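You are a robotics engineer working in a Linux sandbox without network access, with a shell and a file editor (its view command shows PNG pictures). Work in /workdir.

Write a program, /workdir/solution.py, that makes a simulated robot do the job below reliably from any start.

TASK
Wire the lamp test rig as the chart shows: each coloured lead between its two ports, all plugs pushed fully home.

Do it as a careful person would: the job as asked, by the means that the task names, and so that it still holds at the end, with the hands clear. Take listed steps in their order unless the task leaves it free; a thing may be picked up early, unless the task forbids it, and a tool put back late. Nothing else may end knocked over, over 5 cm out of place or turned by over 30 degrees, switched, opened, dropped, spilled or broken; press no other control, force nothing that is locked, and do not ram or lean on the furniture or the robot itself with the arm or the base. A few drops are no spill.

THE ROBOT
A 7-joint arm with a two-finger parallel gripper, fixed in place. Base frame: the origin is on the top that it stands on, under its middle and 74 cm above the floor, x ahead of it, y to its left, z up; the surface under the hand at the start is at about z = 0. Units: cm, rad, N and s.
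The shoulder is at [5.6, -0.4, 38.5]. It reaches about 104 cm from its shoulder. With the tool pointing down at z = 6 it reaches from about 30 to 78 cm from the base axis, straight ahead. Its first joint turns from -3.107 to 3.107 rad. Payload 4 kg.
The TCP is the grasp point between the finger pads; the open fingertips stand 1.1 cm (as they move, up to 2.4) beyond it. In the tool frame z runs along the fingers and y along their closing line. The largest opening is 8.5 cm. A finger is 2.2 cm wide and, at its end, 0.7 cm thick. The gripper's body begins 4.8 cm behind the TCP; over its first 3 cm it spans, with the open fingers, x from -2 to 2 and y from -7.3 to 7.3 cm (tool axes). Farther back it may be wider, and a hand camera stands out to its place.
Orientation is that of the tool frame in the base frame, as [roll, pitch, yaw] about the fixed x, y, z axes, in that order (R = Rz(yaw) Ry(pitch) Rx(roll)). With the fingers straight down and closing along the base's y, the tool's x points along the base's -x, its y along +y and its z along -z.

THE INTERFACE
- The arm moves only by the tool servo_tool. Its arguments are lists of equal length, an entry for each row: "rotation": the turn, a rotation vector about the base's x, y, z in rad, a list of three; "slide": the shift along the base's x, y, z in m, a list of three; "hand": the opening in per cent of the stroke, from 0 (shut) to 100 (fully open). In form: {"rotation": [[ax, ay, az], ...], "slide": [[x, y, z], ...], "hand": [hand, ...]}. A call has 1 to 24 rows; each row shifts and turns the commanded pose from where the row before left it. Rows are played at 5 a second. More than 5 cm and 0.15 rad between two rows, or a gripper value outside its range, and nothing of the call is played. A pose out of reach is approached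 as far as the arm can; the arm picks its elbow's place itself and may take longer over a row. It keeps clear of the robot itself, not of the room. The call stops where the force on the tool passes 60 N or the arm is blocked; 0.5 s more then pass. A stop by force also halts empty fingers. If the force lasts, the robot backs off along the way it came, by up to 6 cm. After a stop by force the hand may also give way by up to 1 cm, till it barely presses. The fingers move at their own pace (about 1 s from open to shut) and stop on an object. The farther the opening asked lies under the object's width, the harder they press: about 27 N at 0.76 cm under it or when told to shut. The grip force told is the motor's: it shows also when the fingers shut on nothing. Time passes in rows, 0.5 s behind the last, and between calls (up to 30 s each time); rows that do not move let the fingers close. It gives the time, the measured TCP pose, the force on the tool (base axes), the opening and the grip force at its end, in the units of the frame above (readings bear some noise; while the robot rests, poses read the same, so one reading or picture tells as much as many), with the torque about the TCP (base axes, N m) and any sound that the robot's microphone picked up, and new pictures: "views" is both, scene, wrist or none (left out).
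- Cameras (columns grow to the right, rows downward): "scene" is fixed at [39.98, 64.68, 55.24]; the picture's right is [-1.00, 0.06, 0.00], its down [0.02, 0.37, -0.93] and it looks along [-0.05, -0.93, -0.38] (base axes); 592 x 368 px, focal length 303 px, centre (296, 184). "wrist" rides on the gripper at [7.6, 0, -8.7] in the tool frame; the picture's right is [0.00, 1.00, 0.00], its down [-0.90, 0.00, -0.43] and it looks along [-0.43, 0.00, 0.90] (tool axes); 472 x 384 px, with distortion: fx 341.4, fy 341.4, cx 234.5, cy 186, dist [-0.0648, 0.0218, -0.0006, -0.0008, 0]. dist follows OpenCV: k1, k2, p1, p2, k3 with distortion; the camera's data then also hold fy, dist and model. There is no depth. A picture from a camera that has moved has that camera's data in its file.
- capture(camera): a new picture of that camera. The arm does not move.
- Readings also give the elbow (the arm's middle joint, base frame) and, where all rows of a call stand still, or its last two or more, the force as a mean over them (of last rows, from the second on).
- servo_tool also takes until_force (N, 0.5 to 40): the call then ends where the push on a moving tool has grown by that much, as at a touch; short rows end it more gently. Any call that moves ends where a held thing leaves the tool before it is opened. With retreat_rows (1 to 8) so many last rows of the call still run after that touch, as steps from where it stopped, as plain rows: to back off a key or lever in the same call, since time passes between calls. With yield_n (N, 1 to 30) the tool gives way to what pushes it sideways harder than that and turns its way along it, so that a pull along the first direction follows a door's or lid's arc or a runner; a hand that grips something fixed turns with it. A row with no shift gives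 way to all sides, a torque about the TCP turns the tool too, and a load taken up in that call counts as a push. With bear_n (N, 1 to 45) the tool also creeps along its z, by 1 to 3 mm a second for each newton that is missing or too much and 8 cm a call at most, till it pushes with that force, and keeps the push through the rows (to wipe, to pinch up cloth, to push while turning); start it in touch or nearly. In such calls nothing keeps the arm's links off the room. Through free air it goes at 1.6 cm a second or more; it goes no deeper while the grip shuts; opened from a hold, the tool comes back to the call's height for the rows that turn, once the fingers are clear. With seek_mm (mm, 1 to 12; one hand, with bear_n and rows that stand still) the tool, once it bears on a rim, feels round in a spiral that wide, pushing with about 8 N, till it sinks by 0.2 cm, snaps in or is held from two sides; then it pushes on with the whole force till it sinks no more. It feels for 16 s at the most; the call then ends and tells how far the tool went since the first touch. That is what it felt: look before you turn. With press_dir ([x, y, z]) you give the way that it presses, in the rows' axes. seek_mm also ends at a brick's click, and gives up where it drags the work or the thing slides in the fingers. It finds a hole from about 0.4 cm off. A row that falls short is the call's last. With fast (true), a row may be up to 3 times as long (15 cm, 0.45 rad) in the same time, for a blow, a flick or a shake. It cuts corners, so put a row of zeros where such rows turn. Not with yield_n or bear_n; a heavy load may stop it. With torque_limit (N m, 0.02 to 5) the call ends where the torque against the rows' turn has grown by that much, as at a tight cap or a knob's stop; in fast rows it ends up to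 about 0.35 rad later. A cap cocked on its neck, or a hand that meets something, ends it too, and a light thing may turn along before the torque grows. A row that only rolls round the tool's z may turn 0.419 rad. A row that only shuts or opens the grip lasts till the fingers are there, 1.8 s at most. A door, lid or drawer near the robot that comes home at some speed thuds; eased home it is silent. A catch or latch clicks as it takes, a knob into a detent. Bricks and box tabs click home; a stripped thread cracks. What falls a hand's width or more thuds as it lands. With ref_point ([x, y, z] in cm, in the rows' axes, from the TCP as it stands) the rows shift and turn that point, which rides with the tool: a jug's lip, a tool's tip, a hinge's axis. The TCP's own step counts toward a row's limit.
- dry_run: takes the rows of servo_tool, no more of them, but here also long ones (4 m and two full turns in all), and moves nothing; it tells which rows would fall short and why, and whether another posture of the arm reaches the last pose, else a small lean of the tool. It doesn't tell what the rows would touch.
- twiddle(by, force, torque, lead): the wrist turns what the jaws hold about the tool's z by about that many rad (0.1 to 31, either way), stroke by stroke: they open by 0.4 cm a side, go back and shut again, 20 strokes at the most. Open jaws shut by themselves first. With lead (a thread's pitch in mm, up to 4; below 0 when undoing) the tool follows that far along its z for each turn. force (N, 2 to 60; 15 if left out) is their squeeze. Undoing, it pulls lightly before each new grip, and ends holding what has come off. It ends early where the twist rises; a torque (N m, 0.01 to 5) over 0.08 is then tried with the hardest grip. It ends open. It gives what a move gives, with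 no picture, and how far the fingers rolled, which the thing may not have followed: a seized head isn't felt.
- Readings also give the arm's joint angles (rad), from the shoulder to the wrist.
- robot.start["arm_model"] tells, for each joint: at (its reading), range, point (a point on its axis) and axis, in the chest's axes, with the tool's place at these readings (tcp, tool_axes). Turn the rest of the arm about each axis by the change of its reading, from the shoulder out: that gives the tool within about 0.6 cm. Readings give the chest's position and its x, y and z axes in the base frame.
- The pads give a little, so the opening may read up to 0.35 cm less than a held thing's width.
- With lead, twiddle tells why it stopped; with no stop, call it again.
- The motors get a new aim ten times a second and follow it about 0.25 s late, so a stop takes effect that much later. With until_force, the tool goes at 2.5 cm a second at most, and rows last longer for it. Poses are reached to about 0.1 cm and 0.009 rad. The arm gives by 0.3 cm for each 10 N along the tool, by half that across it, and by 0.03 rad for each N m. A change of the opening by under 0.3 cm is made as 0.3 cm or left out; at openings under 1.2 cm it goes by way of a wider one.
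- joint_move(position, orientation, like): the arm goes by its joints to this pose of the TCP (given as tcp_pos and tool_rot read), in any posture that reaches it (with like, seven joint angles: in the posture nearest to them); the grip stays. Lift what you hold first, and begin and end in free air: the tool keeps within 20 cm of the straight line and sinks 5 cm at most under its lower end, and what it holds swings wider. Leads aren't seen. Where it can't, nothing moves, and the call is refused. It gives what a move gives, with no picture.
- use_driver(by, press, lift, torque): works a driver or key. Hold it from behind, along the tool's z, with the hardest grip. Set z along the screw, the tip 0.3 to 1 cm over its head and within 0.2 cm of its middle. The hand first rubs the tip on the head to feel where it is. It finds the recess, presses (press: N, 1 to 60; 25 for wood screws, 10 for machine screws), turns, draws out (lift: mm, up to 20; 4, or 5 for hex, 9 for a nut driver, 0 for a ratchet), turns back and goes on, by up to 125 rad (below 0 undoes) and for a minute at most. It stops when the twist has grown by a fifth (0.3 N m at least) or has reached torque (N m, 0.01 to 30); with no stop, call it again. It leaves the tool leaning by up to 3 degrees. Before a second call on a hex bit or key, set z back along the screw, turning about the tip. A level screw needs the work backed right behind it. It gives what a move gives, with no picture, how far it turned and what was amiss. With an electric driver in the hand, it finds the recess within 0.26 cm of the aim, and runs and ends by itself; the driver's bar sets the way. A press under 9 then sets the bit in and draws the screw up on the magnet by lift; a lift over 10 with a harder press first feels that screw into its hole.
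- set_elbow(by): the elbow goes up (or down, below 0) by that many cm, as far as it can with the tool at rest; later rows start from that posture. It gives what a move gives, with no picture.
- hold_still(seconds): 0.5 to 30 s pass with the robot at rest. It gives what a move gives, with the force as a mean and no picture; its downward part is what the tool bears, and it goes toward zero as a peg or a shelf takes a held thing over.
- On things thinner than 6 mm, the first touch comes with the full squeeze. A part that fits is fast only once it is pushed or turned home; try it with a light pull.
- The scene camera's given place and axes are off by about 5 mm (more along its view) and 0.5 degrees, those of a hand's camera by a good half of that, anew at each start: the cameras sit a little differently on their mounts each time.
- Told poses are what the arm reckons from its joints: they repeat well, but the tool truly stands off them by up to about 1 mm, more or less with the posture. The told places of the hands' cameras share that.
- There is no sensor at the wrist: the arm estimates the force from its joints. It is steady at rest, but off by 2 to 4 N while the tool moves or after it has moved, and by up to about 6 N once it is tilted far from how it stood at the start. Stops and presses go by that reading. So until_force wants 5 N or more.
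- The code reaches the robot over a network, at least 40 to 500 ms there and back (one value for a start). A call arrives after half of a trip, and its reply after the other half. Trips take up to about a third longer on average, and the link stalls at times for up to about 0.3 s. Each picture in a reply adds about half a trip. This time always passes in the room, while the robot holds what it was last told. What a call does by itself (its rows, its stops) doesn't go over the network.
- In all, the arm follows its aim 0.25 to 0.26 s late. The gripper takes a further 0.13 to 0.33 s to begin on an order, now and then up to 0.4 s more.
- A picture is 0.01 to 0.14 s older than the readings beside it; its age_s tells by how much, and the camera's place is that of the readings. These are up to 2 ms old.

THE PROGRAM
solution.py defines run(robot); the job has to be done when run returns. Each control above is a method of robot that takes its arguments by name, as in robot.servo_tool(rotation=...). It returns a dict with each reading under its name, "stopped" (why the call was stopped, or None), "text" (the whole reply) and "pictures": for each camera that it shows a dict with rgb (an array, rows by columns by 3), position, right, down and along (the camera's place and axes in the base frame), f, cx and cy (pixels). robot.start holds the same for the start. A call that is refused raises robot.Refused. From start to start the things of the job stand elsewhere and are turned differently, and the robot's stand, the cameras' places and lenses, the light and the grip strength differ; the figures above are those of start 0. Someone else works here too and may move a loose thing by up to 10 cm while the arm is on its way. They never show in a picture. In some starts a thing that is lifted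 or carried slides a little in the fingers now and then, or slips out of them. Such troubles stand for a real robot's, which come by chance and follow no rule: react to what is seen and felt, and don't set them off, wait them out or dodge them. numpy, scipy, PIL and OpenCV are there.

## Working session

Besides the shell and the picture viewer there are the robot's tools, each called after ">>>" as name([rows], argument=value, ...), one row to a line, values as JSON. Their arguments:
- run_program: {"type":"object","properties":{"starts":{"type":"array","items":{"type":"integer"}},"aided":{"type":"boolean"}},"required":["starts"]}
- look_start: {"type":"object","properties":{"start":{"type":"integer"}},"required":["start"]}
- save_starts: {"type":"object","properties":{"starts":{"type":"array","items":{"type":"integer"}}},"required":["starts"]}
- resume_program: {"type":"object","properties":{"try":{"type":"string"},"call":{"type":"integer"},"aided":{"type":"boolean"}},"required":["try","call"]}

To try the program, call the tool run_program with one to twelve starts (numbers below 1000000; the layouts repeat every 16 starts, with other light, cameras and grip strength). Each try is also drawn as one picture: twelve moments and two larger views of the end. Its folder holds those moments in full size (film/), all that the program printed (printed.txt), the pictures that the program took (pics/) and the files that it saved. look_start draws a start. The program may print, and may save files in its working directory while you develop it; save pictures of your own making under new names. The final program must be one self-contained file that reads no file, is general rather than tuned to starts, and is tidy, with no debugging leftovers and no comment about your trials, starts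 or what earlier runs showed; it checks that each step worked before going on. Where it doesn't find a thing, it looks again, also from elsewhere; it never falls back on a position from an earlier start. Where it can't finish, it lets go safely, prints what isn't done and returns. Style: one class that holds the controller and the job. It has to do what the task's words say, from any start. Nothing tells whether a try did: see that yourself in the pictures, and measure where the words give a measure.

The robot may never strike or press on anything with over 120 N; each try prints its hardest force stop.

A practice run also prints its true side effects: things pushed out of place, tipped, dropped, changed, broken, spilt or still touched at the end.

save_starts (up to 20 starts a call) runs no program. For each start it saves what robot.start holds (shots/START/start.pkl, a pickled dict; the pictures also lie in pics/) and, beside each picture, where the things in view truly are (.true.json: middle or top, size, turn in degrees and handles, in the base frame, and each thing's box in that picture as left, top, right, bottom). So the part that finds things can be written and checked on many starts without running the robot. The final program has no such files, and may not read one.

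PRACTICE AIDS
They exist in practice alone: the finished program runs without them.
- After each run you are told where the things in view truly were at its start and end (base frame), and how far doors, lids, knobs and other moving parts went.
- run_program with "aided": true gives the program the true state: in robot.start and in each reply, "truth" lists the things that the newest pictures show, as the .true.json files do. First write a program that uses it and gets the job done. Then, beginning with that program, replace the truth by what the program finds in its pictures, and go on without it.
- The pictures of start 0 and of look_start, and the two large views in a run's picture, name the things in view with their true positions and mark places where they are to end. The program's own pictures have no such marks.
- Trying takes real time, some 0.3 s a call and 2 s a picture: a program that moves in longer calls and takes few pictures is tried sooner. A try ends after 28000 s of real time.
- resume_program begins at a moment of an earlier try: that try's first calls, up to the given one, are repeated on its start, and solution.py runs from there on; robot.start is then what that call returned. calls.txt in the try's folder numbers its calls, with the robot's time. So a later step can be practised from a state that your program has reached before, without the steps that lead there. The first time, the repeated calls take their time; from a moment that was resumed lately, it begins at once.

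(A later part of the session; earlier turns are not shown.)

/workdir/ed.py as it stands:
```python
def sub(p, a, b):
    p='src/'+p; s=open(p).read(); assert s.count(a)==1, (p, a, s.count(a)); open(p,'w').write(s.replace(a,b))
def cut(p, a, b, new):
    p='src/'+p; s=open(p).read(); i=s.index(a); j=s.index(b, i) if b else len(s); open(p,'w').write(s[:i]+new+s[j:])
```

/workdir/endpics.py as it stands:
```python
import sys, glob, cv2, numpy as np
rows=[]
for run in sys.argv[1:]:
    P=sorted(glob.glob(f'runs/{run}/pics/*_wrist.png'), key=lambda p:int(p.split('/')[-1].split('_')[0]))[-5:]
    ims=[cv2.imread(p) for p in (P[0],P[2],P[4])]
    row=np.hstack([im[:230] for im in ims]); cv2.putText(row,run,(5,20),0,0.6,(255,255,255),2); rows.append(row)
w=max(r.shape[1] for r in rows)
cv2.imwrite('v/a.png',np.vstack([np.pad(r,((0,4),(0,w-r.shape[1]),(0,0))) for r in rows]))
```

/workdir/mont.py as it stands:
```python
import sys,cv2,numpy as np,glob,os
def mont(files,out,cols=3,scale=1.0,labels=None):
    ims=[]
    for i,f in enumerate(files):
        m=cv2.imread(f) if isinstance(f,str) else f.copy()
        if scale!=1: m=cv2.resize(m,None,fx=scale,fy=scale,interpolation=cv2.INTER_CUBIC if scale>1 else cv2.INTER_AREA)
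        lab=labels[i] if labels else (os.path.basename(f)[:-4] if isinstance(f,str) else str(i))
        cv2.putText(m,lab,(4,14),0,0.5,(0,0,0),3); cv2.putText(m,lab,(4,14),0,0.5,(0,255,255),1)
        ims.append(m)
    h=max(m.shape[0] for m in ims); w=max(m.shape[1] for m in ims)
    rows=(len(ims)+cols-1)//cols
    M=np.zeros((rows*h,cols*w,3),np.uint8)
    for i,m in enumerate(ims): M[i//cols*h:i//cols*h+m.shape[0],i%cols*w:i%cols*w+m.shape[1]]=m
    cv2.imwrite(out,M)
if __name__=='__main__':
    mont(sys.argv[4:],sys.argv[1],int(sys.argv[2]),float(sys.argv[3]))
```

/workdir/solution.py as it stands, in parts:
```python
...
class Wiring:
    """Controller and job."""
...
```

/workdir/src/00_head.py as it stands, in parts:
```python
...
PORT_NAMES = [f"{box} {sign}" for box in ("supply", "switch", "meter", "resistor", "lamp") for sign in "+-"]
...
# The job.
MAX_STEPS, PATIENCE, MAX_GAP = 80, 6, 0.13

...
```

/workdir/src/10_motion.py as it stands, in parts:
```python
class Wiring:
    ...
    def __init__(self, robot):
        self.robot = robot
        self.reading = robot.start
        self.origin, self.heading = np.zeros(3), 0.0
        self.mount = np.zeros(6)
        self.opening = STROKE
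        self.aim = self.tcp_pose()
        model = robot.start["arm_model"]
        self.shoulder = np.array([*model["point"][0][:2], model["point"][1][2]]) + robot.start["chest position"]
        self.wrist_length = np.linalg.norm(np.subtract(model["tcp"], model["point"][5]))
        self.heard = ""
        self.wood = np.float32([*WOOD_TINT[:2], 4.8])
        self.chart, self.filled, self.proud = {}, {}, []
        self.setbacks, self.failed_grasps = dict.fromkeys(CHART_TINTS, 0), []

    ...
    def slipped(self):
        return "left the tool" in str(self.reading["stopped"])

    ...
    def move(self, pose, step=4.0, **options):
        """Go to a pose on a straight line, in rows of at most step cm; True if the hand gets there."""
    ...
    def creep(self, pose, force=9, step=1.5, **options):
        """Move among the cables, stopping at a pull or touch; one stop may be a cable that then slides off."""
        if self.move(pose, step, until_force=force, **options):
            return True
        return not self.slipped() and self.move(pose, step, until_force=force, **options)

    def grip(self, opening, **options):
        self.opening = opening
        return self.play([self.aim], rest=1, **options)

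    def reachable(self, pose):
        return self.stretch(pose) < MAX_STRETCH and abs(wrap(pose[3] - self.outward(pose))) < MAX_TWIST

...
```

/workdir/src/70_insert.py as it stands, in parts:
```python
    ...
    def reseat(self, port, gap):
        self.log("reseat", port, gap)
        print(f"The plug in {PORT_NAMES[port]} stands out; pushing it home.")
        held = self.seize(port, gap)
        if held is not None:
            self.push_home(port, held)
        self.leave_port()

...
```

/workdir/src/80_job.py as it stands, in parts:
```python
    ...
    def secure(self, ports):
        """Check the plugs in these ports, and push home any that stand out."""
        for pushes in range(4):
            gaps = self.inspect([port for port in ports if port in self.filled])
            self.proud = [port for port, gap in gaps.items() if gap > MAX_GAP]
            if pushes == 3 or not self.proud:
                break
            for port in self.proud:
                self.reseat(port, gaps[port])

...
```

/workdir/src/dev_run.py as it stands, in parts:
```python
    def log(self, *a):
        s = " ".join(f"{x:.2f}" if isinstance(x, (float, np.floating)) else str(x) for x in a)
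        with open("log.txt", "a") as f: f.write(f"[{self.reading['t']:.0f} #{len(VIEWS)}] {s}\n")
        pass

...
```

>>> run_program(starts=[304,305,306,307,308,309,310,311,312,313,316,317])

```text
start 304: the program ran to its end; ended at 933 s after 378 calls; force stops 0; side effects: none; picture: runs/041_start304/film.png
truly, at the start (base frame, cm): red test lead middle [59.0, -14.2, 0.3]; red banana plug middle [59.0, -32.4, 0.7], turned 12.0 degrees; red banana plug middle [59.0, 3.9, 0.7], turned 6.0 degrees; yellow test lead middle [51.0, -17.0, 0.3]; yellow banana plug middle [51.4, -35.2, 0.7], turned -169.0 degrees; yellow banana plug middle [50.5, 1.1, 0.7], turned -32.0 degrees; green test lead middle [66.1, -13.1, 0.3]; green banana plug middle [66.5, -31.2, 0.7], turned -21.0 degrees; green banana plug middle [65.7, 5.0, 0.7], turned -51.0 degrees; blue test lead middle [55.4, -16.8, 0.3]; blue banana plug middle [55.6, -34.9, 0.7], turned -168.0 degrees; blue banana plug middle [55.3, 1.3, 0.7], turned -170.0 degrees; black test lead middle [64.0, -19.9, 0.3]; black banana plug middle [63.9, -38.0, 0.7], turned -23.0 degrees; black banana plug middle [64.1, -1.7, 0.7], turned -52.0 degrees; wiring chart middle [24.9, -17.9, 15.4], turned 95.0 degrees
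truly, at the end (base frame, cm): red test lead middle [59.1, -31.5, 2.2]; red banana plug middle [49.5, -35.7, 4.2], turned -119.0 degrees; red banana plug middle [49.5, -26.9, 4.2], turned 92.0 degrees; yellow test lead middle [58.4, -14.4, 3.0]; yellow banana plug middle [49.5, -22.7, 4.2], turned 56.0 degrees; yellow banana plug middle [49.5, -9.3, 4.2], turned 90.0 degrees; green test lead middle [59.2, -3.4, 2.3]; green banana plug middle [49.5, -5.1, 4.2], turned 79.0 degrees; green banana plug middle [49.5, -0.5, 4.2], turned 85.0 degrees; blue test lead middle [56.6, -8.7, 2.4]; blue banana plug middle [49.5, -18.1, 4.2], turned 120.0 degrees; blue banana plug middle [49.5, 3.7, 4.2], turned 90.0 degrees; black test lead middle [58.3, -22.8, 2.3]; black banana plug middle [49.5, -31.5, 4.2], turned 88.0 degrees; black banana plug middle [49.5, -13.9, 4.2], turned 82.0 degrees; wiring chart middle [24.9, -17.9, 15.4], turned 95.0 degrees
Done: all leads are wired as the chart shows, and all plugs are home.

start 305: the program ran to its end; ended at 1021 s after 419 calls; force stops 0; side effects: none; picture: runs/041_start305/film.png
truly, at the start (base frame, cm): red test lead middle [16.4, 60.0, 0.3]; red banana plug middle [29.2, 47.1, 0.7], turned 57.0 degrees; red banana plug middle [3.5, 72.8, 0.7], turned 51.0 degrees; yellow test lead middle [9.8, 56.2, 0.3]; yellow banana plug middle [22.2, 43.0, 0.7], turned -128.0 degrees; yellow banana plug middle [-2.6, 69.5, 0.7], turned 10.0 degrees; green test lead middle [22.0, 65.8, 0.3]; green banana plug middle [34.9, 53.0, 0.7], turned 23.0 degrees; green banana plug middle [9.0, 78.5, 0.7], turned -6.0 degrees; blue test lead middle [19.2, 52.5, 0.3]; blue banana plug middle [31.1, 38.9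, 0.7], turned -128.0 degrees; blue banana plug middle [7.3, 66.2, 0.7], turned -129.0 degrees; black test lead middle [22.9, 60.0, 0.3]; black banana plug middle [35.9, 47.3, 0.7], turned 23.0 degrees; black banana plug middle [9.9, 72.7, 0.7], turned -6.0 degrees; wiring chart middle [-6.4, 35.4, 15.4], turned 131.0 degrees
truly, at the end (base frame, cm): red test lead middle [28.8, 47.8, 2.3]; red banana plug middle [24.9, 38.1, 4.2], turned -150.0 degrees; red banana plug middle [18.7, 44.3, 4.2], turned -158.0 degrees; yellow test lead middle [15.4, 59.5, 3.2]; yellow banana plug middle [15.7, 47.3, 4.2], turned 134.0 degrees; yellow banana plug middle [6.2, 56.8, 4.2], turned 135.0 degrees; green test lead middle [8.8, 67.8, 2.3]; green banana plug middle [3.3, 59.7, 4.2], turned 164.0 degrees; green banana plug middle [0.0, 63.0, 4.2], turned 67.0 degrees; blue test lead middle [10.7, 63.2, 2.3]; blue banana plug middle [12.5, 50.5, 4.2], turned -166.0 degrees; blue banana plug middle [-2.9, 65.9, 4.2], turned 134.0 degrees; black test lead middle [22.0, 53.4, 2.4]; black banana plug middle [21.9, 41.1, 4.2], turned -61.0 degrees; black banana plug middle [9.5, 53.5, 4.2], turned 133.0 degrees; wiring chart middle [-6.4, 35.4, 15.4], turned 131.0 degrees
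Done: all leads are wired as the chart shows, and all plugs are home.

start 306: the program ran to its end; ended at 877 s after 341 calls; force stops 0; side effects: none; picture: runs/041_start306/film.png
truly, at the start (base frame, cm): red test lead middle [59.0, -14.2, 0.3]; red banana plug middle [59.0, -32.4, 0.7], turned 12.0 degrees; red banana plug middle [59.0, 3.9, 0.7], turned 6.0 degrees; yellow test lead middle [51.5, -13.6, 0.3]; yellow banana plug middle [52.4, 4.5, 0.7], turned -36.0 degrees; green test lead middle [66.1, -15.4, 0.3]; green banana plug middle [66.0, -33.6, 0.7], turned -23.0 degrees; green banana plug middle [66.3, 2.7, 0.7], turned -52.0 degrees; blue test lead middle [55.5, -19.0, 0.3]; blue banana plug middle [55.4, -37.2, 0.7], turned -169.0 degrees; blue banana plug middle [55.7, -0.9, 0.7], turned -171.0 degrees; black test lead middle [62.2, -19.2, 0.3]; black banana plug middle [62.0, -37.3, 0.7], turned -23.0 degrees; black banana plug middle [62.4, -1.0, 0.7], turned -53.0 degrees; address label middle [40.5, -52.5, 7.5], turned 90.0 degrees; label feeder middle [37.9, -52.5, 3.8], turned 90.0 degrees
truly, at the end (base frame, cm): red test lead middle [59.1, -31.2, 2.2]; yellow test lead middle [57.0, -15.8, 3.8]; yellow banana plug middle [49.5, -22.7, 4.2], turned -108.0 degrees; yellow banana plug middle [49.5, -9.3, 4.2], turned -84.0 degrees; green test lead middle [59.2, -3.3, 2.3]; green banana plug middle [49.5, -5.1, 4.2], turned 77.0 degrees; green banana plug middle [49.5, -0.5, 4.2], turned 61.0 degrees; blue test lead middle [56.6, -8.7, 2.3]; blue banana plug middle [49.5, -18.1, 4.2], turned 105.0 degrees; blue banana plug middle [49.5, 3.7, 4.2], turned 90.0 degrees; black test lead middle [58.3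, -21.9, 2.6]; black banana plug middle [49.5, -13.9, 4.2], turned -80.0 degrees; wiring chart middle [25.7, -18.1, 15.4], turned 84.0 degrees
Done: all leads are wired as the chart shows, and all plugs are home.

start 307: the program ran to its end; ended at 1032 s after 397 calls; force stops 0; side effects: none; picture: runs/041_start307/film.png
truly, at the start (base frame, cm): red test lead middle [16.4, 60.0, 0.3]; red banana plug middle [29.2, 47.1, 0.7], turned 57.0 degrees; red banana plug middle [3.6, 72.8, 0.7], turned 51.0 degrees; yellow test lead middle [14.7, 52.6, 0.3]; yellow banana plug middle [27.4, 39.6, 0.7], turned -126.0 degrees; yellow banana plug middle [2.0, 65.6, 0.7], turned 11.0 degrees; green test lead middle [21.8, 65.9, 0.3]; green banana plug middle [34.5, 52.9, 0.7], turned 22.0 degrees; green banana plug middle [9.2, 78.9, 0.7], turned -8.0 degrees; blue test lead middle [16.9, 55.1, 0.3]; blue banana plug middle [29.7, 42.3, 0.7], turned -165.0 degrees; blue banana plug middle [4.1, 67.9, 0.7], turned -136.0 degrees; black test lead middle [22.8, 59.4, 0.3]; black banana plug middle [35.5, 46.4, 0.7], turned 21.0 degrees; black banana plug middle [10.2, 72.5, 0.7], turned -8.0 degrees; wiring chart middle [-9.8, 35.5, 15.4], turned 140.0 degrees
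truly, at the end (base frame, cm): red test lead middle [28.8, 47.8, 2.3]; red banana plug middle [24.9, 38.1, 4.2], turned -55.0 degrees; red banana plug middle [18.7, 44.3, 4.2], turned 145.0 degrees; yellow test lead middle [15.3, 60.0, 2.7]; yellow banana plug middle [15.7, 47.3, 4.2], turned -46.0 degrees; yellow banana plug middle [6.3, 56.8, 4.2], turned 134.0 degrees; green test lead middle [8.8, 67.8, 2.3]; green banana plug middle [3.3, 59.7, 4.2], turned 169.0 degrees; green banana plug middle [0.0, 63.0, 4.2], turned 70.0 degrees; blue test lead middle [10.8, 62.1, 2.4]; blue banana plug middle [12.5, 50.5, 4.2], turned 165.0 degrees; blue banana plug middle [-2.9, 65.9, 4.2], turned 135.0 degrees; black test lead middle [22.1, 53.4, 2.4]; black banana plug middle [22.0, 41.0, 4.2], turned -165.0 degrees; black banana plug middle [9.5, 53.5, 4.2], turned 129.0 degrees; wiring chart middle [-9.8, 35.5, 15.4], turned 140.0 degrees
Done: all leads are wired as the chart shows, and all plugs are home.

start 308: the program ran to its end; ended at 950 s after 399 calls; force stops 0; side effects: none; picture: runs/041_start308/film.png
truly, at the start (base frame, cm): red test lead middle [54.6, 30.8, 0.4]; red banana plug middle [58.5, 13.2, 0.7], turned 33.0 degrees; red banana plug middle [54.0, 48.9, 0.7], turned -166.0 degrees; yellow test lead middle [47.9, 31.3, 0.4]; yellow banana plug middle [53.8, 14.5, 1.0], turned -14.0 degrees; yellow banana plug middle [46.4, 49.3, 0.7], turned -174.0 degrees; green test lead middle [62.1, 29.8, 0.3]; green banana plug middle [61.5, 11.6, 0.7], turned -26.0 degrees; green banana plug middle [62.6, 47.9, 0.7], turned -49.0 degrees; blue test lead middle [48.9, 23.7, 0.3]; blue banana plug middle [46.4, 5.8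, 0.7], turned -167.0 degrees; blue banana plug middle [51.5, 41.7, 0.7], turned -154.0 degrees; black test lead middle [55.2, 23.9, 0.3]; black banana plug middle [52.9, 5.9, 0.7], turned -29.0 degrees; black banana plug middle [57.7, 41.9, 0.7], turned -32.0 degrees; wiring chart middle [20.1, 31.8, 15.4], turned 82.0 degrees
truly, at the end (base frame, cm): red test lead middle [53.2, 16.4, 2.8]; red banana plug middle [44.6, 9.3, 4.2], turned 90.0 degrees; red banana plug middle [44.6, 18.1, 4.2], turned 90.0 degrees; yellow test lead middle [53.7, 28.6, 2.2]; yellow banana plug middle [44.6, 22.3, 4.2], turned -90.0 degrees; yellow banana plug middle [44.6, 35.7, 4.2], turned -90.0 degrees; green test lead middle [54.2, 41.6, 2.3]; green banana plug middle [44.6, 39.9, 4.2], turned 6.0 degrees; green banana plug middle [44.6, 44.5, 4.2], turned 93.0 degrees; blue test lead middle [52.3, 37.3, 2.2]; blue banana plug middle [44.6, 26.9, 4.2], turned 95.0 degrees; blue banana plug middle [44.6, 48.7, 4.2], turned -73.0 degrees; black test lead middle [53.2, 21.6, 2.5]; black banana plug middle [44.6, 13.5, 4.2], turned 90.0 degrees; black banana plug middle [44.6, 31.1, 4.2], turned -72.0 degrees; wiring chart middle [20.1, 31.8, 15.4], turned 82.0 degrees
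Done: all leads are wired as the chart shows, and all plugs are home.

start 309: the program ran to its end; ended at 1054 s after 405 calls; force stops 0; side effects: none; picture: runs/041_start309/film.png
truly, at the start (base frame, cm): red test lead middle [59.0, -14.2, 0.3]; red banana plug middle [59.0, -32.4, 0.7], turned 12.0 degrees; red banana plug middle [59.0, 3.9, 0.7], turned 6.0 degrees; yellow test lead middle [52.6, -13.7, 0.3]; yellow banana plug middle [52.9, -31.8, 0.7], turned -170.0 degrees; yellow banana plug middle [52.3, 4.4, 0.7], turned -32.0 degrees; green test lead middle [66.9, -12.9, 0.3]; green banana plug middle [66.7, -31.0, 0.7], turned -23.0 degrees; green banana plug middle [67.2, 5.3, 0.7], turned -53.0 degrees; blue test lead middle [55.9, -18.0, 0.3]; blue banana plug middle [55.9, -36.2, 0.7], turned 150.0 degrees; blue banana plug middle [55.9, 0.1, 0.7], turned 179.0 degrees; black test lead middle [63.2, -17.2, 0.3]; black banana plug middle [63.1, -35.4, 0.7], turned -23.0 degrees; black banana plug middle [63.2, 0.9, 0.7], turned -52.0 degrees; wiring chart middle [25.3, -18.1, 15.4], turned 88.0 degrees
truly, at the end (base frame, cm): red test lead middle [59.1, -32.1, 2.2]; red banana plug middle [49.5, -35.7, 4.2], turned -167.0 degrees; red banana plug middle [49.6, -26.9, 4.2], turned 91.0 degrees; yellow test lead middle [58.3, -17.6, 4.0]; yellow banana plug middle [49.6, -22.7, 4.2], turned -6.0 degrees; yellow banana plug middle [49.7, -9.3, 4.2], turned -94.0 degrees; green test lead middle [59.2, -3.4, 2.3]; green banana plug middle [49.6, -5.1, 4.2], turned 70.0 degrees; green banana plug middle [49.6, -0.5, 4.2], turned -77.0 degrees; blue test lead middle [55.3, -10.0, 3.5]; blue banana plug middle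 [49.6, -18.1, 4.2], turned 90.0 degrees; blue banana plug middle [49.6, 3.7, 4.2], turned 89.0 degrees; black test lead middle [58.4, -23.8, 3.8]; black banana plug middle [49.5, -31.5, 4.2], turned 163.0 degrees; black banana plug middle [49.5, -13.9, 4.2], turned 36.0 degrees; wiring chart middle [25.3, -18.1, 15.4], turned 88.0 degrees
A cable holds the hand; shedding it.
A cable holds the hand; shedding it.
Done: all leads are wired as the chart shows, and all plugs are home.

start 310: the program ran to its end; ended at 922 s after 365 calls; force stops 0; side effects: none; picture: runs/041_start310/film.png
truly, at the start (base frame, cm): red test lead middle [16.4, 60.0, 0.3]; red banana plug middle [29.2, 47.1, 0.7], turned 57.0 degrees; red banana plug middle [3.6, 72.8, 0.7], turned 51.0 degrees; yellow test lead middle [13.3, 52.9, 0.3]; yellow banana plug middle [25.7, 39.6, 0.7], turned -127.0 degrees; yellow banana plug middle [0.9, 66.1, 0.7], turned 10.0 degrees; green test lead middle [24.2, 63.9, 0.3]; green banana plug middle [37.0, 51.0, 0.7], turned 22.0 degrees; green banana plug middle [11.4, 76.8, 0.7], turned -7.0 degrees; blue test lead middle [15.2, 55.7, 0.3]; blue banana plug middle [27.6, 42.5, 0.7], turned -126.0 degrees; blue banana plug middle [2.8, 69.0, 0.7], turned -127.0 degrees; black test lead middle [23.3, 59.3, 0.3]; black banana plug middle [36.1, 46.4, 0.7], turned 22.0 degrees; black banana plug middle [10.5, 72.2, 0.7], turned -7.0 degrees; wiring chart middle [-5.8, 37.9, 15.4], turned 135.0 degrees
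truly, at the end (base frame, cm): red test lead middle [24.9, 48.8, 2.4]; red banana plug middle [24.9, 38.1, 4.2], turned -62.0 degrees; red banana plug middle [18.7, 44.3, 4.2], turned 135.0 degrees; yellow test lead middle [16.7, 56.2, 4.3]; yellow banana plug middle [15.7, 47.3, 4.2], turned 136.0 degrees; yellow banana plug middle [6.3, 56.7, 4.2], turned -46.0 degrees; green test lead middle [8.9, 67.8, 2.3]; green banana plug middle [3.3, 59.7, 4.2], turned -46.0 degrees; green banana plug middle [0.0, 63.0, 4.2], turned 132.0 degrees; blue test lead middle [10.7, 61.4, 2.3]; blue banana plug middle [12.5, 50.5, 4.2], turned 162.0 degrees; blue banana plug middle [-2.9, 65.9, 4.2], turned 134.0 degrees; black test lead middle [22.6, 51.8, 2.5]; black banana plug middle [22.0, 41.0, 4.2], turned -65.0 degrees; black banana plug middle [9.5, 53.5, 4.2], turned 129.0 degrees; wiring chart middle [-5.8, 37.9, 15.4], turned 135.0 degrees
Done: all leads are wired as the chart shows, and all plugs are home.

start 311: the program ran to its end; ended at 1102 s after 402 calls; force stops 0; side effects: none; picture: runs/041_start311/film.png
truly, at the start (base frame, cm): red test lead middle [14.2, 59.0, 0.3]; red banana plug middle [32.3, 59.0, 0.7], turned 102.0 degrees; red banana plug middle [-3.9, 59.0, 0.7], turned 96.0 degrees; yellow test lead middle [19.3, 51.2, 0.3]; yellow banana plug middle [37.4, 50.3, 0.7], turned -83.0 degrees; yellow banana plug middle [1.2, 52.1, 0.7], turned 54.0 degrees; green test lead middle [13.0, 65.9, 0.3]; green banana plug middle [31.1, 66.1, 0.7], turned 68.0 degrees; green banana plug middle [-5.2, 65.7, 0.7], turned 39.0 degrees; blue test lead middle [13.9, 55.1, 0.3]; blue banana plug middle [32.0, 55.1, 0.7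], turned -79.0 degrees; blue banana plug middle [-4.3, 55.2, 0.7], turned -80.0 degrees; black test lead middle [17.7, 62.1, 0.3]; black banana plug middle [35.9, 62.1, 0.7], turned 65.0 degrees; black banana plug middle [-0.5, 62.1, 0.7], turned 37.0 degrees; wiring chart middle [18.0, 30.3, 15.4], turned 180.0 degrees
truly, at the end (base frame, cm): red test lead middle [31.5, 59.1, 2.2]; red banana plug middle [35.7, 49.6, 4.2], turned -12.0 degrees; red banana plug middle [26.9, 49.6, 4.2], turned -3.0 degrees; yellow test lead middle [13.9, 58.1, 2.1]; yellow banana plug middle [22.7, 49.6, 4.2], turned -124.0 degrees; yellow banana plug middle [9.3, 49.6, 4.2], turned 1.0 degrees; green test lead middle [3.6, 59.2, 2.3]; green banana plug middle [5.1, 49.6, 4.2], turned 176.0 degrees; green banana plug middle [0.5, 49.6, 4.2], turned 159.0 degrees; blue test lead middle [9.0, 55.9, 2.2]; blue banana plug middle [18.1, 49.6, 4.2], turned 157.0 degrees; blue banana plug middle [-3.7, 49.6, 4.2], turned 180.0 degrees; black test lead middle [22.8, 58.3, 2.3]; black banana plug middle [31.5, 49.6, 4.2], turned -22.0 degrees; black banana plug middle [13.9, 49.6, 4.2], turned -44.0 degrees; wiring chart middle [18.0, 30.3, 15.4], turned 180.0 degrees
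Done: all leads are wired as the chart shows, and all plugs are home.

start 312: the program ran to its end; ended at 1096 s after 451 calls; force stops 0; side effects: none; picture: runs/041_start312/film.png
truly, at the start (base frame, cm): red test lead middle [15.7, 60.9, 0.3]; red banana plug middle [28.6, 48.1, 0.7], turned 45.0 degrees; red banana plug middle [2.8, 73.6, 0.7], turned 44.0 degrees; yellow test lead middle [14.1, 52.3, 0.3]; yellow banana plug middle [27.0, 39.5, 0.7], turned -126.0 degrees; yellow banana plug middle [1.2, 65.1, 0.7], turned 12.0 degrees; green test lead middle [21.2, 66.6, 0.3]; green banana plug middle [33.9, 53.7, 0.7], turned 22.0 degrees; green banana plug middle [8.5, 79.6, 0.7], turned -7.0 degrees; blue test lead middle [19.5, 55.2, 0.3]; blue banana plug middle [32.4, 42.4, 0.7], turned -115.0 degrees; blue banana plug middle [6.6, 68.0, 0.7], turned -124.0 degrees; black test lead middle [19.6, 62.2, 0.3]; black banana plug middle [32.6, 49.6, 0.7], turned 23.0 degrees; black banana plug middle [6.6, 74.9, 0.7], turned -6.0 degrees; wiring chart middle [-8.4, 36.2, 15.4], turned 139.0 degrees
truly, at the end (base frame, cm): red test lead middle [29.0, 47.5, 2.5]; red banana plug middle [24.9, 38.1, 4.2], turned -45.0 degrees; red banana plug middle [18.7, 44.3, 4.2], turned -45.0 degrees; yellow test lead middle [17.7, 58.3, 2.1]; yellow banana plug middle [15.7, 47.3, 4.2], turned -47.0 degrees; yellow banana plug middle [6.2, 56.8, 4.2], turned -42.0 degrees; green test lead middle [9.3, 67.2, 2.3]; green banana plug middle [3.3, 59.7, 4.2], turned 135.0 degrees; green banana plug middle [0.0, 63.0, 4.2], turned 135.0 degrees; blue test lead middle [10.7, 63.4, 2.6]; blue banana plug middle [12.5, 50.5, 4.2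], turned 155.0 degrees; blue banana plug middle [-2.9, 65.9, 4.2], turned 135.0 degrees; black test lead middle [22.0, 53.5, 2.5]; black banana plug middle [21.9, 41.1, 4.2], turned 135.0 degrees; black banana plug middle [9.5, 53.5, 4.2], turned 134.0 degrees; wiring chart middle [-8.4, 36.2, 15.4], turned 139.0 degrees
The free end of the red lead cannot be taken; laying the lead anew.
Done: all leads are wired as the chart shows, and all plugs are home.

start 313: the program ran to its end; ended at 987 s after 372 calls; force stops 0; side effects: none; picture: runs/041_start313/film.png
truly, at the start (base frame, cm): red test lead middle [14.2, 59.0, 0.3]; red banana plug middle [32.3, 59.0, 0.7], turned 102.0 degrees; red banana plug middle [-3.9, 59.0, 0.7], turned 96.0 degrees; yellow test lead middle [14.7, 51.5, 0.3]; yellow banana plug middle [32.8, 51.6, 0.7], turned -80.0 degrees; yellow banana plug middle [-3.5, 51.4, 0.7], turned 57.0 degrees; green test lead middle [15.9, 66.7, 0.3]; green banana plug middle [34.0, 67.6, 0.7], turned 70.0 degrees; green banana plug middle [-2.3, 65.8, 0.7], turned 41.0 degrees; blue test lead middle [18.0, 55.9, 0.3]; blue banana plug middle [36.1, 55.9, 0.7], turned -120.0 degrees; blue banana plug middle [-0.1, 55.9, 0.7], turned -91.0 degrees; black test lead middle [17.7, 62.1, 0.3]; black banana plug middle [35.9, 62.1, 0.7], turned 65.0 degrees; black banana plug middle [-0.5, 62.1, 0.7], turned 37.0 degrees; wiring chart middle [23.4, 26.4, 15.4], turned -177.0 degrees
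truly, at the end (base frame, cm): red test lead middle [31.5, 59.1, 2.2]; red banana plug middle [35.7, 49.6, 4.2], turned -31.0 degrees; red banana plug middle [26.9, 49.6, 4.2], turned 157.0 degrees; yellow test lead middle [13.9, 58.0, 3.2]; yellow banana plug middle [22.7, 49.6, 4.2], turned 165.0 degrees; yellow banana plug middle [9.3, 49.6, 4.2], turned -180.0 degrees; green test lead middle [3.3, 59.2, 2.3]; green banana plug middle [5.1, 49.5, 4.2], turned 148.0 degrees; green banana plug middle [0.5, 49.6, 4.2], turned 12.0 degrees; blue test lead middle [8.1, 57.1, 2.3]; blue banana plug middle [18.1, 49.6, 4.2], turned -37.0 degrees; blue banana plug middle [-3.7, 49.6, 4.2], turned 179.0 degrees; black test lead middle [22.8, 58.3, 2.4]; black banana plug middle [31.5, 49.6, 4.2], turned -19.0 degrees; black banana plug middle [13.9, 49.6, 4.2], turned 165.0 degrees; wiring chart middle [23.4, 26.4, 15.4], turned -177.0 degrees
Done: all leads are wired as the chart shows, and all plugs are home.

start 316: the program ran to its end; ended at 876 s after 366 calls; force stops 0; side effects: none; picture: runs/041_start316/film.png
truly, at the start (base frame, cm): red test lead middle [43.4, 32.8, 0.3]; red banana plug middle [56.3, 20.0, 0.7], turned 45.0 degrees; red banana plug middle [30.5, 45.6, 0.7], turned 44.0 degrees; yellow test lead middle [39.6, 26.8, 0.3]; yellow banana plug middle [52.0, 13.5, 0.7], turned -128.0 degrees; yellow banana plug middle [27.2, 40.0, 0.7], turned 10.0 degrees; green test lead middle [50.6, 36.8, 0.3]; green banana plug middle [62.8, 23.4, 0.7], turned 20.0 degrees; green banana plug middle [38.3, 50.2, 0.7], turned -9.0 degrees; blue test lead middle [46.9, 25.4, 0.3]; blue banana plug middle [60.1, 13.0,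 0.7], turned -122.0 degrees; blue banana plug middle [33.7, 37.9, 0.7], turned -123.0 degrees; black test lead middle [50.7, 30.1, 0.3]; black banana plug middle [63.2, 16.9, 0.7], turned 21.0 degrees; black banana plug middle [38.1, 43.2, 0.7], turned -8.0 degrees; wiring chart middle [25.9, 5.9, 15.4], turned 134.0 degrees
truly, at the end (base frame, cm): red test lead middle [56.7, 19.9, 2.3]; red banana plug middle [53.2, 9.8, 4.2], turned -73.0 degrees; yellow test lead middle [44.7, 29.3, 3.6]; yellow banana plug middle [44.0, 19.0, 4.2], turned 135.0 degrees; yellow banana plug middle [34.5, 28.5, 4.2], turned -35.0 degrees; green test lead middle [37.1, 39.5, 2.3]; green banana plug middle [31.6, 31.4, 4.2], turned -39.0 degrees; green banana plug middle [28.3, 34.7, 4.2], turned -7.0 degrees; blue test lead middle [39.0, 33.8, 2.2]; blue banana plug middle [40.8, 22.3, 4.2], turned -68.0 degrees; blue banana plug middle [25.4, 37.7, 4.2], turned 134.0 degrees; black test lead middle [49.5, 25.9, 2.9]; black banana plug middle [50.2, 12.8, 4.2], turned 108.0 degrees; black banana plug middle [37.8, 25.2, 4.2], turned -166.0 degrees; wiring chart middle [25.9, 5.9, 15.4], turned 134.0 degrees
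Done: all leads are wired as the chart shows, and all plugs are home.

start 317: the program ran to its end; ended at 910 s after 361 calls; force stops 0; side effects: none; picture: runs/041_start317/film.png
truly, at the start (base frame, cm): red test lead middle [54.0, 30.8, 0.3]; red banana plug middle [54.0, 12.6, 0.7], turned 12.0 degrees; red banana plug middle [54.0, 48.9, 0.7], turned 6.0 degrees; yellow test lead middle [47.6, 28.5, 0.3]; yellow banana plug middle [47.5, 10.4, 0.7], turned -171.0 degrees; green test lead middle [61.3, 33.1, 0.3]; green banana plug middle [61.3, 15.0, 0.7], turned -23.0 degrees; green banana plug middle [61.3, 51.3, 0.7], turned -52.0 degrees; blue test lead middle [50.9, 26.4, 0.3]; blue banana plug middle [50.9, 8.2, 0.7], turned -169.0 degrees; blue banana plug middle [50.9, 44.5, 0.7], turned -170.0 degrees; black test lead middle [57.8, 29.3, 0.3]; black banana plug middle [58.3, 11.2, 0.7], turned -21.0 degrees; black banana plug middle [57.3, 47.5, 0.7], turned -50.0 degrees; wiring chart middle [19.9, 32.0, 15.4], turned 85.0 degrees
truly, at the end (base frame, cm): red test lead middle [54.1, 13.4, 2.3]; red banana plug middle [44.6, 9.3, 4.2], turned -97.0 degrees; yellow test lead middle [53.1, 30.9, 2.7]; yellow banana plug middle [44.6, 22.3, 4.2], turned -90.0 degrees; yellow banana plug middle [44.6, 35.7, 4.2], turned -72.0 degrees; green test lead middle [54.2, 41.6, 2.3]; green banana plug middle [44.6, 39.9, 4.2], turned -105.0 degrees; green banana plug middle [44.6, 44.5, 4.2], turned 90.0 degrees; blue test lead middle [51.5, 36.3, 2.3]; blue banana plug middle [44.6, 26.9, 4.2], turned -109.0 degrees; blue banana plug middle [44.6, 48.7, 4.2], turned 90.0 degrees; black test lead middle [53.3, 22.2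, 2.4]; black banana plug middle [44.6, 13.5, 4.2], turned -114.0 degrees; black banana plug middle [44.6, 31.1, 4.2], turned -76.0 degrees; wiring chart middle [19.9, 32.0, 15.4], turned 85.0 degrees
Done: all leads are wired as the chart shows, and all plugs are home.
```

```bash
cd /workdir && python endpics.py 041_start306 041_start309 041_start316 041_start317; ls runs/041_start309; grep -h gaps runs/0[34]*/log.txt | grep -o -P "(?<=: )-?\d\.\d+" | sed 's/^-0.0$/0.0/' | sort -g | uniq -c | tr '\n' ';'; tail -30 runs/041_start309/calls.txt | cut -c1-150
```

```text
calls.txt
film
film.png
pics
printed.txt
solution.py
      1 -0.18;      2 -0.15;     13 -0.12;     29 -0.09;     75 -0.06;    186 -0.03;    203 0.0;    120 0.03;     33 0.06;      8 0.09;      2 0.12;      5 0.15;      1 0.18;      2 0.21;      1 0.24;      1 0.45;      1 0.69;      4 0.72;      1 1.2;      1 1.47;376 990.5 s servo_tool
377 993.7 s servo_tool
378 995.2 s servo_tool
379 996.8 s servo_tool
380 998.2 s servo_tool
381 999.4 s servo_tool
382 1001.8 s servo_tool
383 1007.9 s servo_tool
384 1010.1 s servo_tool
385 1011.1 s servo_tool
386 1014.2 s servo_tool
387 1016.9 s servo_tool
388 1018.1 s servo_tool
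389 1021.3 s servo_tool
390 1022.7 s servo_tool
391 1025.4 s servo_tool
392 1026.3 s servo_tool
393 1028.9 s servo_tool
394 1030.3 s servo_tool
395 1032.9 s servo_tool
396 1033.8 s servo_tool
397 1036.4 s servo_tool
398 1037.7 s servo_tool
399 1040.3 s servo_tool
400 1041.3 s servo_tool
401 1043.8 s servo_tool
402 1045.2 s servo_tool
403 1047.7 s servo_tool
404 1048.7 s servo_tool
405 1053.5 s servo_tool
```

View /workdir/v/a.png

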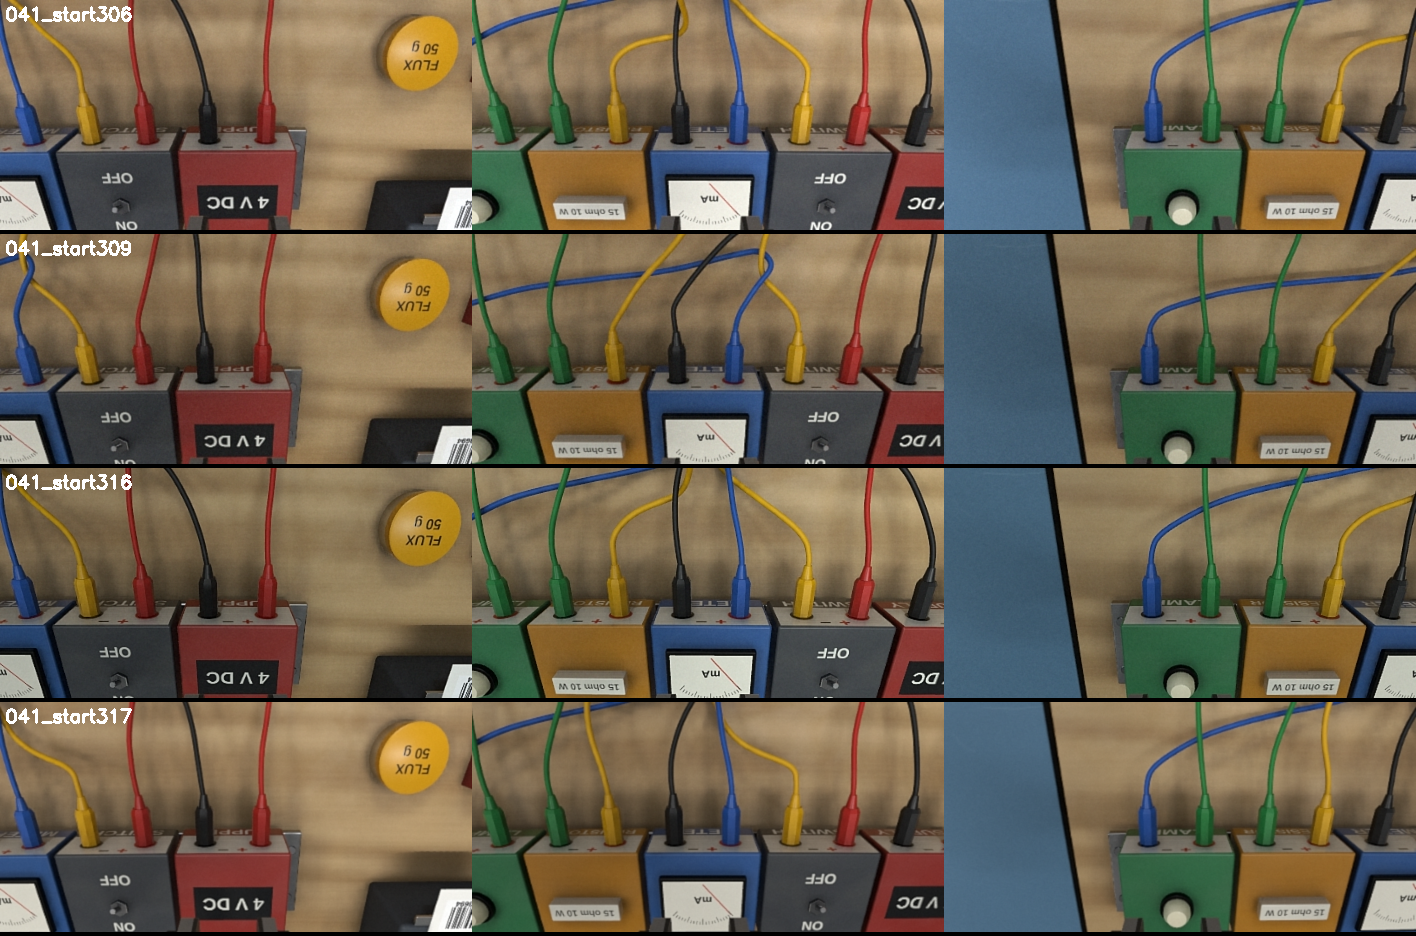

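```bash
cd /workdir && cat data.py; cat t_insp2.py | head -40; python - <<'E'
import glob,re,numpy as np
for f in sorted(glob.glob('runs/0[34]*/log.txt')):
    for l in open(f):
        if 'gaps' in l:
            d=eval(l[l.index('{'):])
            if len(d)==10:
                g=np.array([d[k] for k in range(10)]); m=np.median(g)
                print(f[5:-8], '%5.2f'%m, ' '.join('%3d'%round(100*x) for x in g-m), '  *' if (g-m).max()>0.07 else '')
E
```

```text
import pickle,glob,numpy as np,cv2
from types import SimpleNamespace
from mont import mont
np.set_printoptions(precision=2,suppress=True,linewidth=180)
def sets(W):
    for f in sorted(glob.glob('runs/01[45]_*/data.pkl')):
        d=pickle.load(open(f,'rb')); w=W(SimpleNamespace(start=d['start'])); w.origin,w.heading=d['origin'],d['heading']
        yield f.split('/')[1],w,{v.tag:w.place_view(v) for v in d['V']}
def bgr(x): return np.ascontiguousarray(x[...,::-1])
def cal(w,V):
    S=[]
    for tag in ['c0','c3','c2','c4','c1','c5']:
        v=w.place_view(V[tag]); f=w.find_ports(v,2.0 if len(S)<12 else 1.0); S+=[(v,p,x) for p,x in f.items()]; w.fit_rig(S)
    for v in V.values(): w.place_view(v)
def true_plugs(w,V):
    out={}
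    for v in V.values():
        T=v.truth['things'] if isinstance(v.truth,dict) else v.truth
        for t in T:
            if 'banana' in t['name']:
                p=turn_z(-w.heading)@(np.array(t['centre'])-w.origin); out[(t['name'].split()[0],p[1]>0)]=p
    return out
from lib import turn_z
from lib import CELL,MAP_CORNER,sample
COL=dict(red=(0,0,255),yellow=(0,220,255),green=(0,200,0),blue=(255,80,0),black=(40,40,40))
def draw(plan,plugs=(),both=True):
    im=np.full(plan.seen.shape+(3,),235.); im[~plan.seen]=170; im[plan.bulky]=(200,160,200)
    for c,m in plan.colours.items(): im=im*(1-m[...,None])+m[...,None]*np.array(COL[c])
    im=im.astype(np.uint8); raw=bgr(sample(plan.view,plan.view.rgb,plan.cells))
    for p in plugs:
        d=np.array([np.cos(p.yaw),np.sin(p.yaw)]); n=np.array([-d[1],d[0]])
        pts=np.array([p.place[:2]+a*d+b*n for a,b in [(1.4,.65),(-1.4,.65),(-2.8,0),(-1.4,-.65),(1.4,-.65)]])
        q=np.int32(((pts-MAP_CORNER)/CELL)[:,::-1]*16)
        for x in (im,raw): cv2.polylines(x,[q],True,(255,0,255),1,cv2.LINE_AA,4)
        cv2.putText(im,f'{p.score:.2f}',tuple(int(k) for k in q[0]//16+[0,-12]),0,0.45,(120,0,120),1)
    return (raw,im)
def load(run,W):
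    f=glob.glob(f'runs/{run}/data.pkl')[0]
    d=pickle.load(open(f,'rb')); w=W(SimpleNamespace(start=d['start'])); w.origin,w.heading,w.mount,w.chart=d['origin'],d['heading'],d['mount'],d['chart']
    return w,[None]+[w.place_view(v) for v in d['V']]
from solution import *; from data import *
import sys
for run in sys.argv[1:]:
    w,V=load(run,Wiring); out=[]
    Wiring.log=lambda s,*a:out.append(round(float(a[1]),2)) if 'there' in a[0] else print(*a) if a[0]!='inspect' else None
    idx=[int(l.split()[1][1:-1]) for l in open(f'runs/{run}/log.txt') if 'inspect' in l][-5:]
    w.filled={p:c for c,ps in w.chart.items() for p in ps}; it=iter(idx); w.look=lambda pose:V[next(it)]
    print(run); w.inspect(range(10)); print(out)
030_start2  0.00   3   0  -9  -3  -9   3  -3   0   0   0 
030_start8 -0.03   3   6   0   0  -3   3  -3  18   0   0   *
030_start8 -0.01   2   8   2  -2  -4   2   2  -2  -2  -2   *
031_start100  0.00   3   3   3   0   0   3  -3   0  -3  -3 
031_start101  0.03   3  -9   3  -3   0   0   0  -3   0   0 
031_start102 -0.04   2   4  -2   2   2   2  -2  -2  -2  -2 
031_start103 -0.09   0   3  -3   3   0   0   3   9  -3   0   *
031_start104  0.00   6   3   0   0   0   6   6  -3  -6  -9 
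031_start105  0.00  -3   3  -3  -3   6   0  -3   0  24  12   *
031_start105 -0.01  -2   2  -2  -2   4   2  -2  -2  22  10   *
031_start105  0.00   0   0   0  -3   6  -3  -3  -3  21  15   *
031_start105  0.00   0   0   0  -3   6   0  -3  -3  -3   0 
031_start106 -0.01  -2   2  -4  -2   2   2  -2   2  -2   2 
031_start107 -0.09  -3   0   0   6   0   0   6  12   6  -3   *
033_start108  0.00 -12  15 -12  -3  -3   3   6   3  -6   6   *
033_start108 -0.01   2  -8 -10  -2  -2   8   8   4  -2   2   *
033_start109 -0.01  -4   4   2  -2  -2   4   4   2  -2  -2 
033_start110 -0.06  -3  15  -6   3  -3   0   0   0   0  -3   *
033_start111  0.00   0   0   0   0   0   0   0   0   0   0 
033_start112  0.00   3   3  -9  -3  -3   0  -3   3   0   3 
033_start113 -0.01  -2   4  -2   2   2   8  -2  -2  -2   2   *
033_start114 -0.03   6  -3   3  -3  -3   3   0   0   3   0 
033_start115 -0.04  -2  -2  -2   8  -2   2   2   4  -4   4   *
036_start128  0.00   0   6   3  -3  -3   3  -3   0  -3   0 
036_start129 -0.01   4  -4  -8  -2  -2  10 121   4  -4   2   *
036_start129 -0.03  -6  -3  -3  -3   3  12  -3   9   6   6   *
036_start130 -0.04  -4  -2  -4   2  -2   8   2   8   8  -2   *
036_start131 -0.01  -8   4  -8  -2  -4   4  -2   2   4   4 
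036_start135 -0.03   6  12   6   0   3  -3  -3  -9   0 -12   *
036_start136  0.00   0   3 -12  -3   3   3  -3   0   0  -6 
036_start140  0.00  -9   6   3   0   0   3  -3   3   0   0 
036_start142  0.00   0   0   0  -3   0   3  -3   0   0  -6 
036_start143 -0.01   2   2   2  -2  -2   2  -2  -2  -2   2 
036_start152  0.00  -6   3  -3   0  -3   3  12   0   0   0   *
036_start156  0.00  -6  69  72  -3  -3  72   0   3   0   0   *
036_start156  0.00  -3   0   0  -3  15   0  -3   0   0   3   *
036_start156  0.00 -15  -3   0  -3   3   3   0   3   0   3 
036_start168  0.03   3   0   0  -3  -6   6   3  -3  -3   0 
039_start132  0.00   0   6  -6  -3   0  18  -3   0  -3   0   *
039_start132  0.00   0   6   0   0   3  -3   0   0  -3  -3 
039_start144  0.00   3   3  -6  -3  -3   3  -3   0   0   3 
039_start145  0.00  -6   3  -6   0   0   3   0   3   0   0 
039_start151  0.00   3   3   3   0   0  -3  -3  -3   0   0 
039_start172  0.00   0   3   0   0  -3   0  -6   0   0   0 
039_start184  0.01   2  14 -10  -4  -4   4  -4   2  -2   2   *
039_start184 -0.03   3   6   0   0   0   9   0   0   3   0   *
039_start200  0.00  -6   6  -6   0  -3   6   0   3  -3   0 
040_start209  0.00   0   0  -3   0   3   0   0   3   3   6 
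040_start211  0.00   0   0  -3   0  -3   0   0   0  -3  -3 
040_start212 -0.01   4   4   2  -2   2   2  -2  -2  -2  -2 
040_start215 -0.01  -2  -2 -10  -2  -2   4   2   2   2   2 
040_start218  0.00   6  -6   3  -3   0  -6  -3   3   3   0 
040_start220  0.00  -6   3  -3  -3   0   3   0   3   0   0 
040_start222 -0.03  -3   0   0   0   0   3   0   3   0   3 
040_start223 -0.03   3   0   9   0   0   3   0   0   0   0   *
040_start225  0.01  -2  -8  -8  -2   2   2  -4   2   2   2 
040_start232 -0.01  -4   2 -10  -2   2   2  -2   4  -2   2 
040_start236 -0.03  -3  -3  -3   3   3  -3   3   6   6  -3 
```

```bash
cd /workdir && python - <<'E'
from ed import *
sub('10_motion.py','''        """Move among the cables, stopping at a pull or touch; one stop may be a cable that then slides off."""
        if self.move(pose, step, until_force=force, **options):
            return True
        return not self.slipped() and self.move(pose, step, until_force=force, **options)
''','''        """Move among the cables, stopping at a pull or touch; one stop may be a cable that then slides off.

        A cable that does not give way may have loosened any of the plugs in the rig."""
        for _ in range(2):
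            if self.move(pose, step, until_force=force, **options):
                return True
            if self.slipped():
                break
        self.tugged.update(self.filled)
        return False
''')
sub('00_head.py','''        self.chart, self.filled, self.proud = {}, {}, []
''','''        self.chart, self.filled, self.proud, self.tugged = {}, {}, [], set()
''')
sub('00_head.py','80, 6, 0.13','80, 6, 0.1')
sub('80_job.py','''        """Check the plugs in these ports, and push home any that stand out."""''','''        """Check the plugs in these ports, and push home any that stand out or may have been loosened."""''')
sub('80_job.py','''            if pushes == 3 or not self.proud:
                break
            for port in self.proud:
''','''            doubtful = [port for port in gaps if port in self.proud or port in self.tugged]
            if pushes == 3 or not doubtful:
                break
            for port in doubtful:
''')
sub('70_insert.py','''        print(f"The plug in {PORT_NAMES[port]} stands out; pushing it home.")
''','''        print(f"Pushing the plug in {PORT_NAMES[port]} home once more.")
        self.tugged.discard(port)
''')
E
cat src/dev_run.py; cat build.sh
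```

```text
    def log(self, *a):
        s = " ".join(f"{x:.2f}" if isinstance(x, (float, np.floating)) else str(x) for x in a)
        with open("log.txt", "a") as f: f.write(f"[{self.reading['t']:.0f} #{len(VIEWS)}] {s}\n")
        pass

    def held_truth(self, held):
        T = self.reading.get("truth")
        if not T: return ""
        T = T["things"] if isinstance(T, dict) else T
        place, axes = self.tcp_pose()
        P = [(FINGERS_DOWN @ (axes.T @ (np.array(t["centre"]) - place) - TIP * EZ), t) for t in T if "banana" in t["name"]]
        if not P: return ""
        p, t = min(P, key=lambda x: np.linalg.norm(x[0]))
        c = held[:3] + Rotation.from_euler('ZYX', held[3:]).apply([-.3, 0, 0])
        return f"err {c - p} tilt {np.degrees(-held[4] - self.pose()[4]):.1f} vs {90 - t['tilt']}"


import pickle, traceback
np.set_printoptions(precision=2, suppress=True, linewidth=200)
VIEWS = []
_make = Wiring.make_view
def _spy(self, picture, on_hand=True):
    v = _make(self, picture, on_hand); v.truth = self.reading.get("truth"); v.filled = dict(self.filled); v.t = self.reading["t"]; VIEWS.append(v); return v
Wiring.make_view = _spy
_play = Wiring.play
def _spy2(self, *a, **k):
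    ok = _play(self, *a, **k)
    if not ok: self.log("   STOP", self.reading["stopped"][:90], self.pose(), self.reading["force"])
    return ok
Wiring.play = _spy2
def run(robot):
    w = Wiring(robot)
    try:
        w.run()
    finally:
        pickle.dump(dict(V=VIEWS, origin=w.origin, heading=w.heading, mount=w.mount, chart=w.chart, start={k: v for k, v in robot.start.items() if k != "pictures"}), open("data.pkl", "wb"))
#!/bin/bash
# usage: build.sh [extra tail files]
cd /workdir; cat src/[0-8]*.py > lib.py; cat lib.py "${@:-src/90_run.py}" > solution.pyTraceback (most recent call last):
  File "<stdin>", line 17, in <module>
  File "/workdir/ed.py", line 2, in sub
    p='src/'+p; s=open(p).read(); assert s.count(a)==1, (p, a, s.count(a)); open(p,'w').write(s.replace(a,b))
                                         ^^^^^^^^^^^^^
AssertionError: ('src/00_head.py', '        self.chart, self.filled, self.proud = {}, {}, []\n', 0)
```

```bash
cd /workdir && grep -n "self.proud = {}" src/*.py; python - <<'E'
from ed import *
import glob
f=[p for p in glob.glob('src/[0-8]*.py') if 'self.chart, self.filled, self.proud = {}, {}, []' in open(p).read()][0][4:]
sub(f,'''        self.chart, self.filled, self.proud = {}, {}, []
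''','''        self.chart, self.filled, self.proud, self.tugged = {}, {}, [], set()
''')
sub('00_head.py','80, 6, 0.13','80, 6, 0.1')
sub('80_job.py','''        """Check the plugs in these ports, and push home any that stand out."""''','''        """Check the plugs in these ports, and push home any that stand out or may have been loosened."""''')
sub('80_job.py','''            if pushes == 3 or not self.proud:
                break
            for port in self.proud:
''','''            doubtful = [port for port in gaps if port in self.proud or port in self.tugged]
            if pushes == 3 or not doubtful:
                break
            for port in doubtful:
''')
sub('70_insert.py','''        print(f"The plug in {PORT_NAMES[port]} stands out; pushing it home.")
''','''        print(f"Pushing the plug in {PORT_NAMES[port]} home once more.")
        self.tugged.discard(port)
''')
E
cat > src/dev_alltug.py <<'E'

_secure = Wiring.secure
def _secure2(self, ports):
    if len(ports) == 10 and not hasattr(self, "forced"):
        self.forced = True
        self.log("tugged", sorted(self.tugged))
        self.tugged.update(ports)
    return _secure(self, ports)
Wiring.secure = _secure2
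E
./build.sh src/dev_run.py src/dev_alltug.py && python -c "import solution" && grep -n -A14 "def creep" solution.py
```

```text
src/10_motion.py:16:        self.chart, self.filled, self.proud = {}, {}, []
236:    def creep(self, pose, force=9, step=1.5, **options):
237-        """Move among the cables, stopping at a pull or touch; one stop may be a cable that then slides off.
238-
239-        A cable that does not give way may have loosened any of the plugs in the rig."""
240-        for _ in range(2):
241-            if self.move(pose, step, until_force=force, **options):
242-                return True
243-            if self.slipped():
244-                break
245-        self.tugged.update(self.filled)
246-        return False
247-
248-    def grip(self, opening, **options):
249-        self.opening = opening
250-        return self.play([self.aim], rest=1, **options)
```

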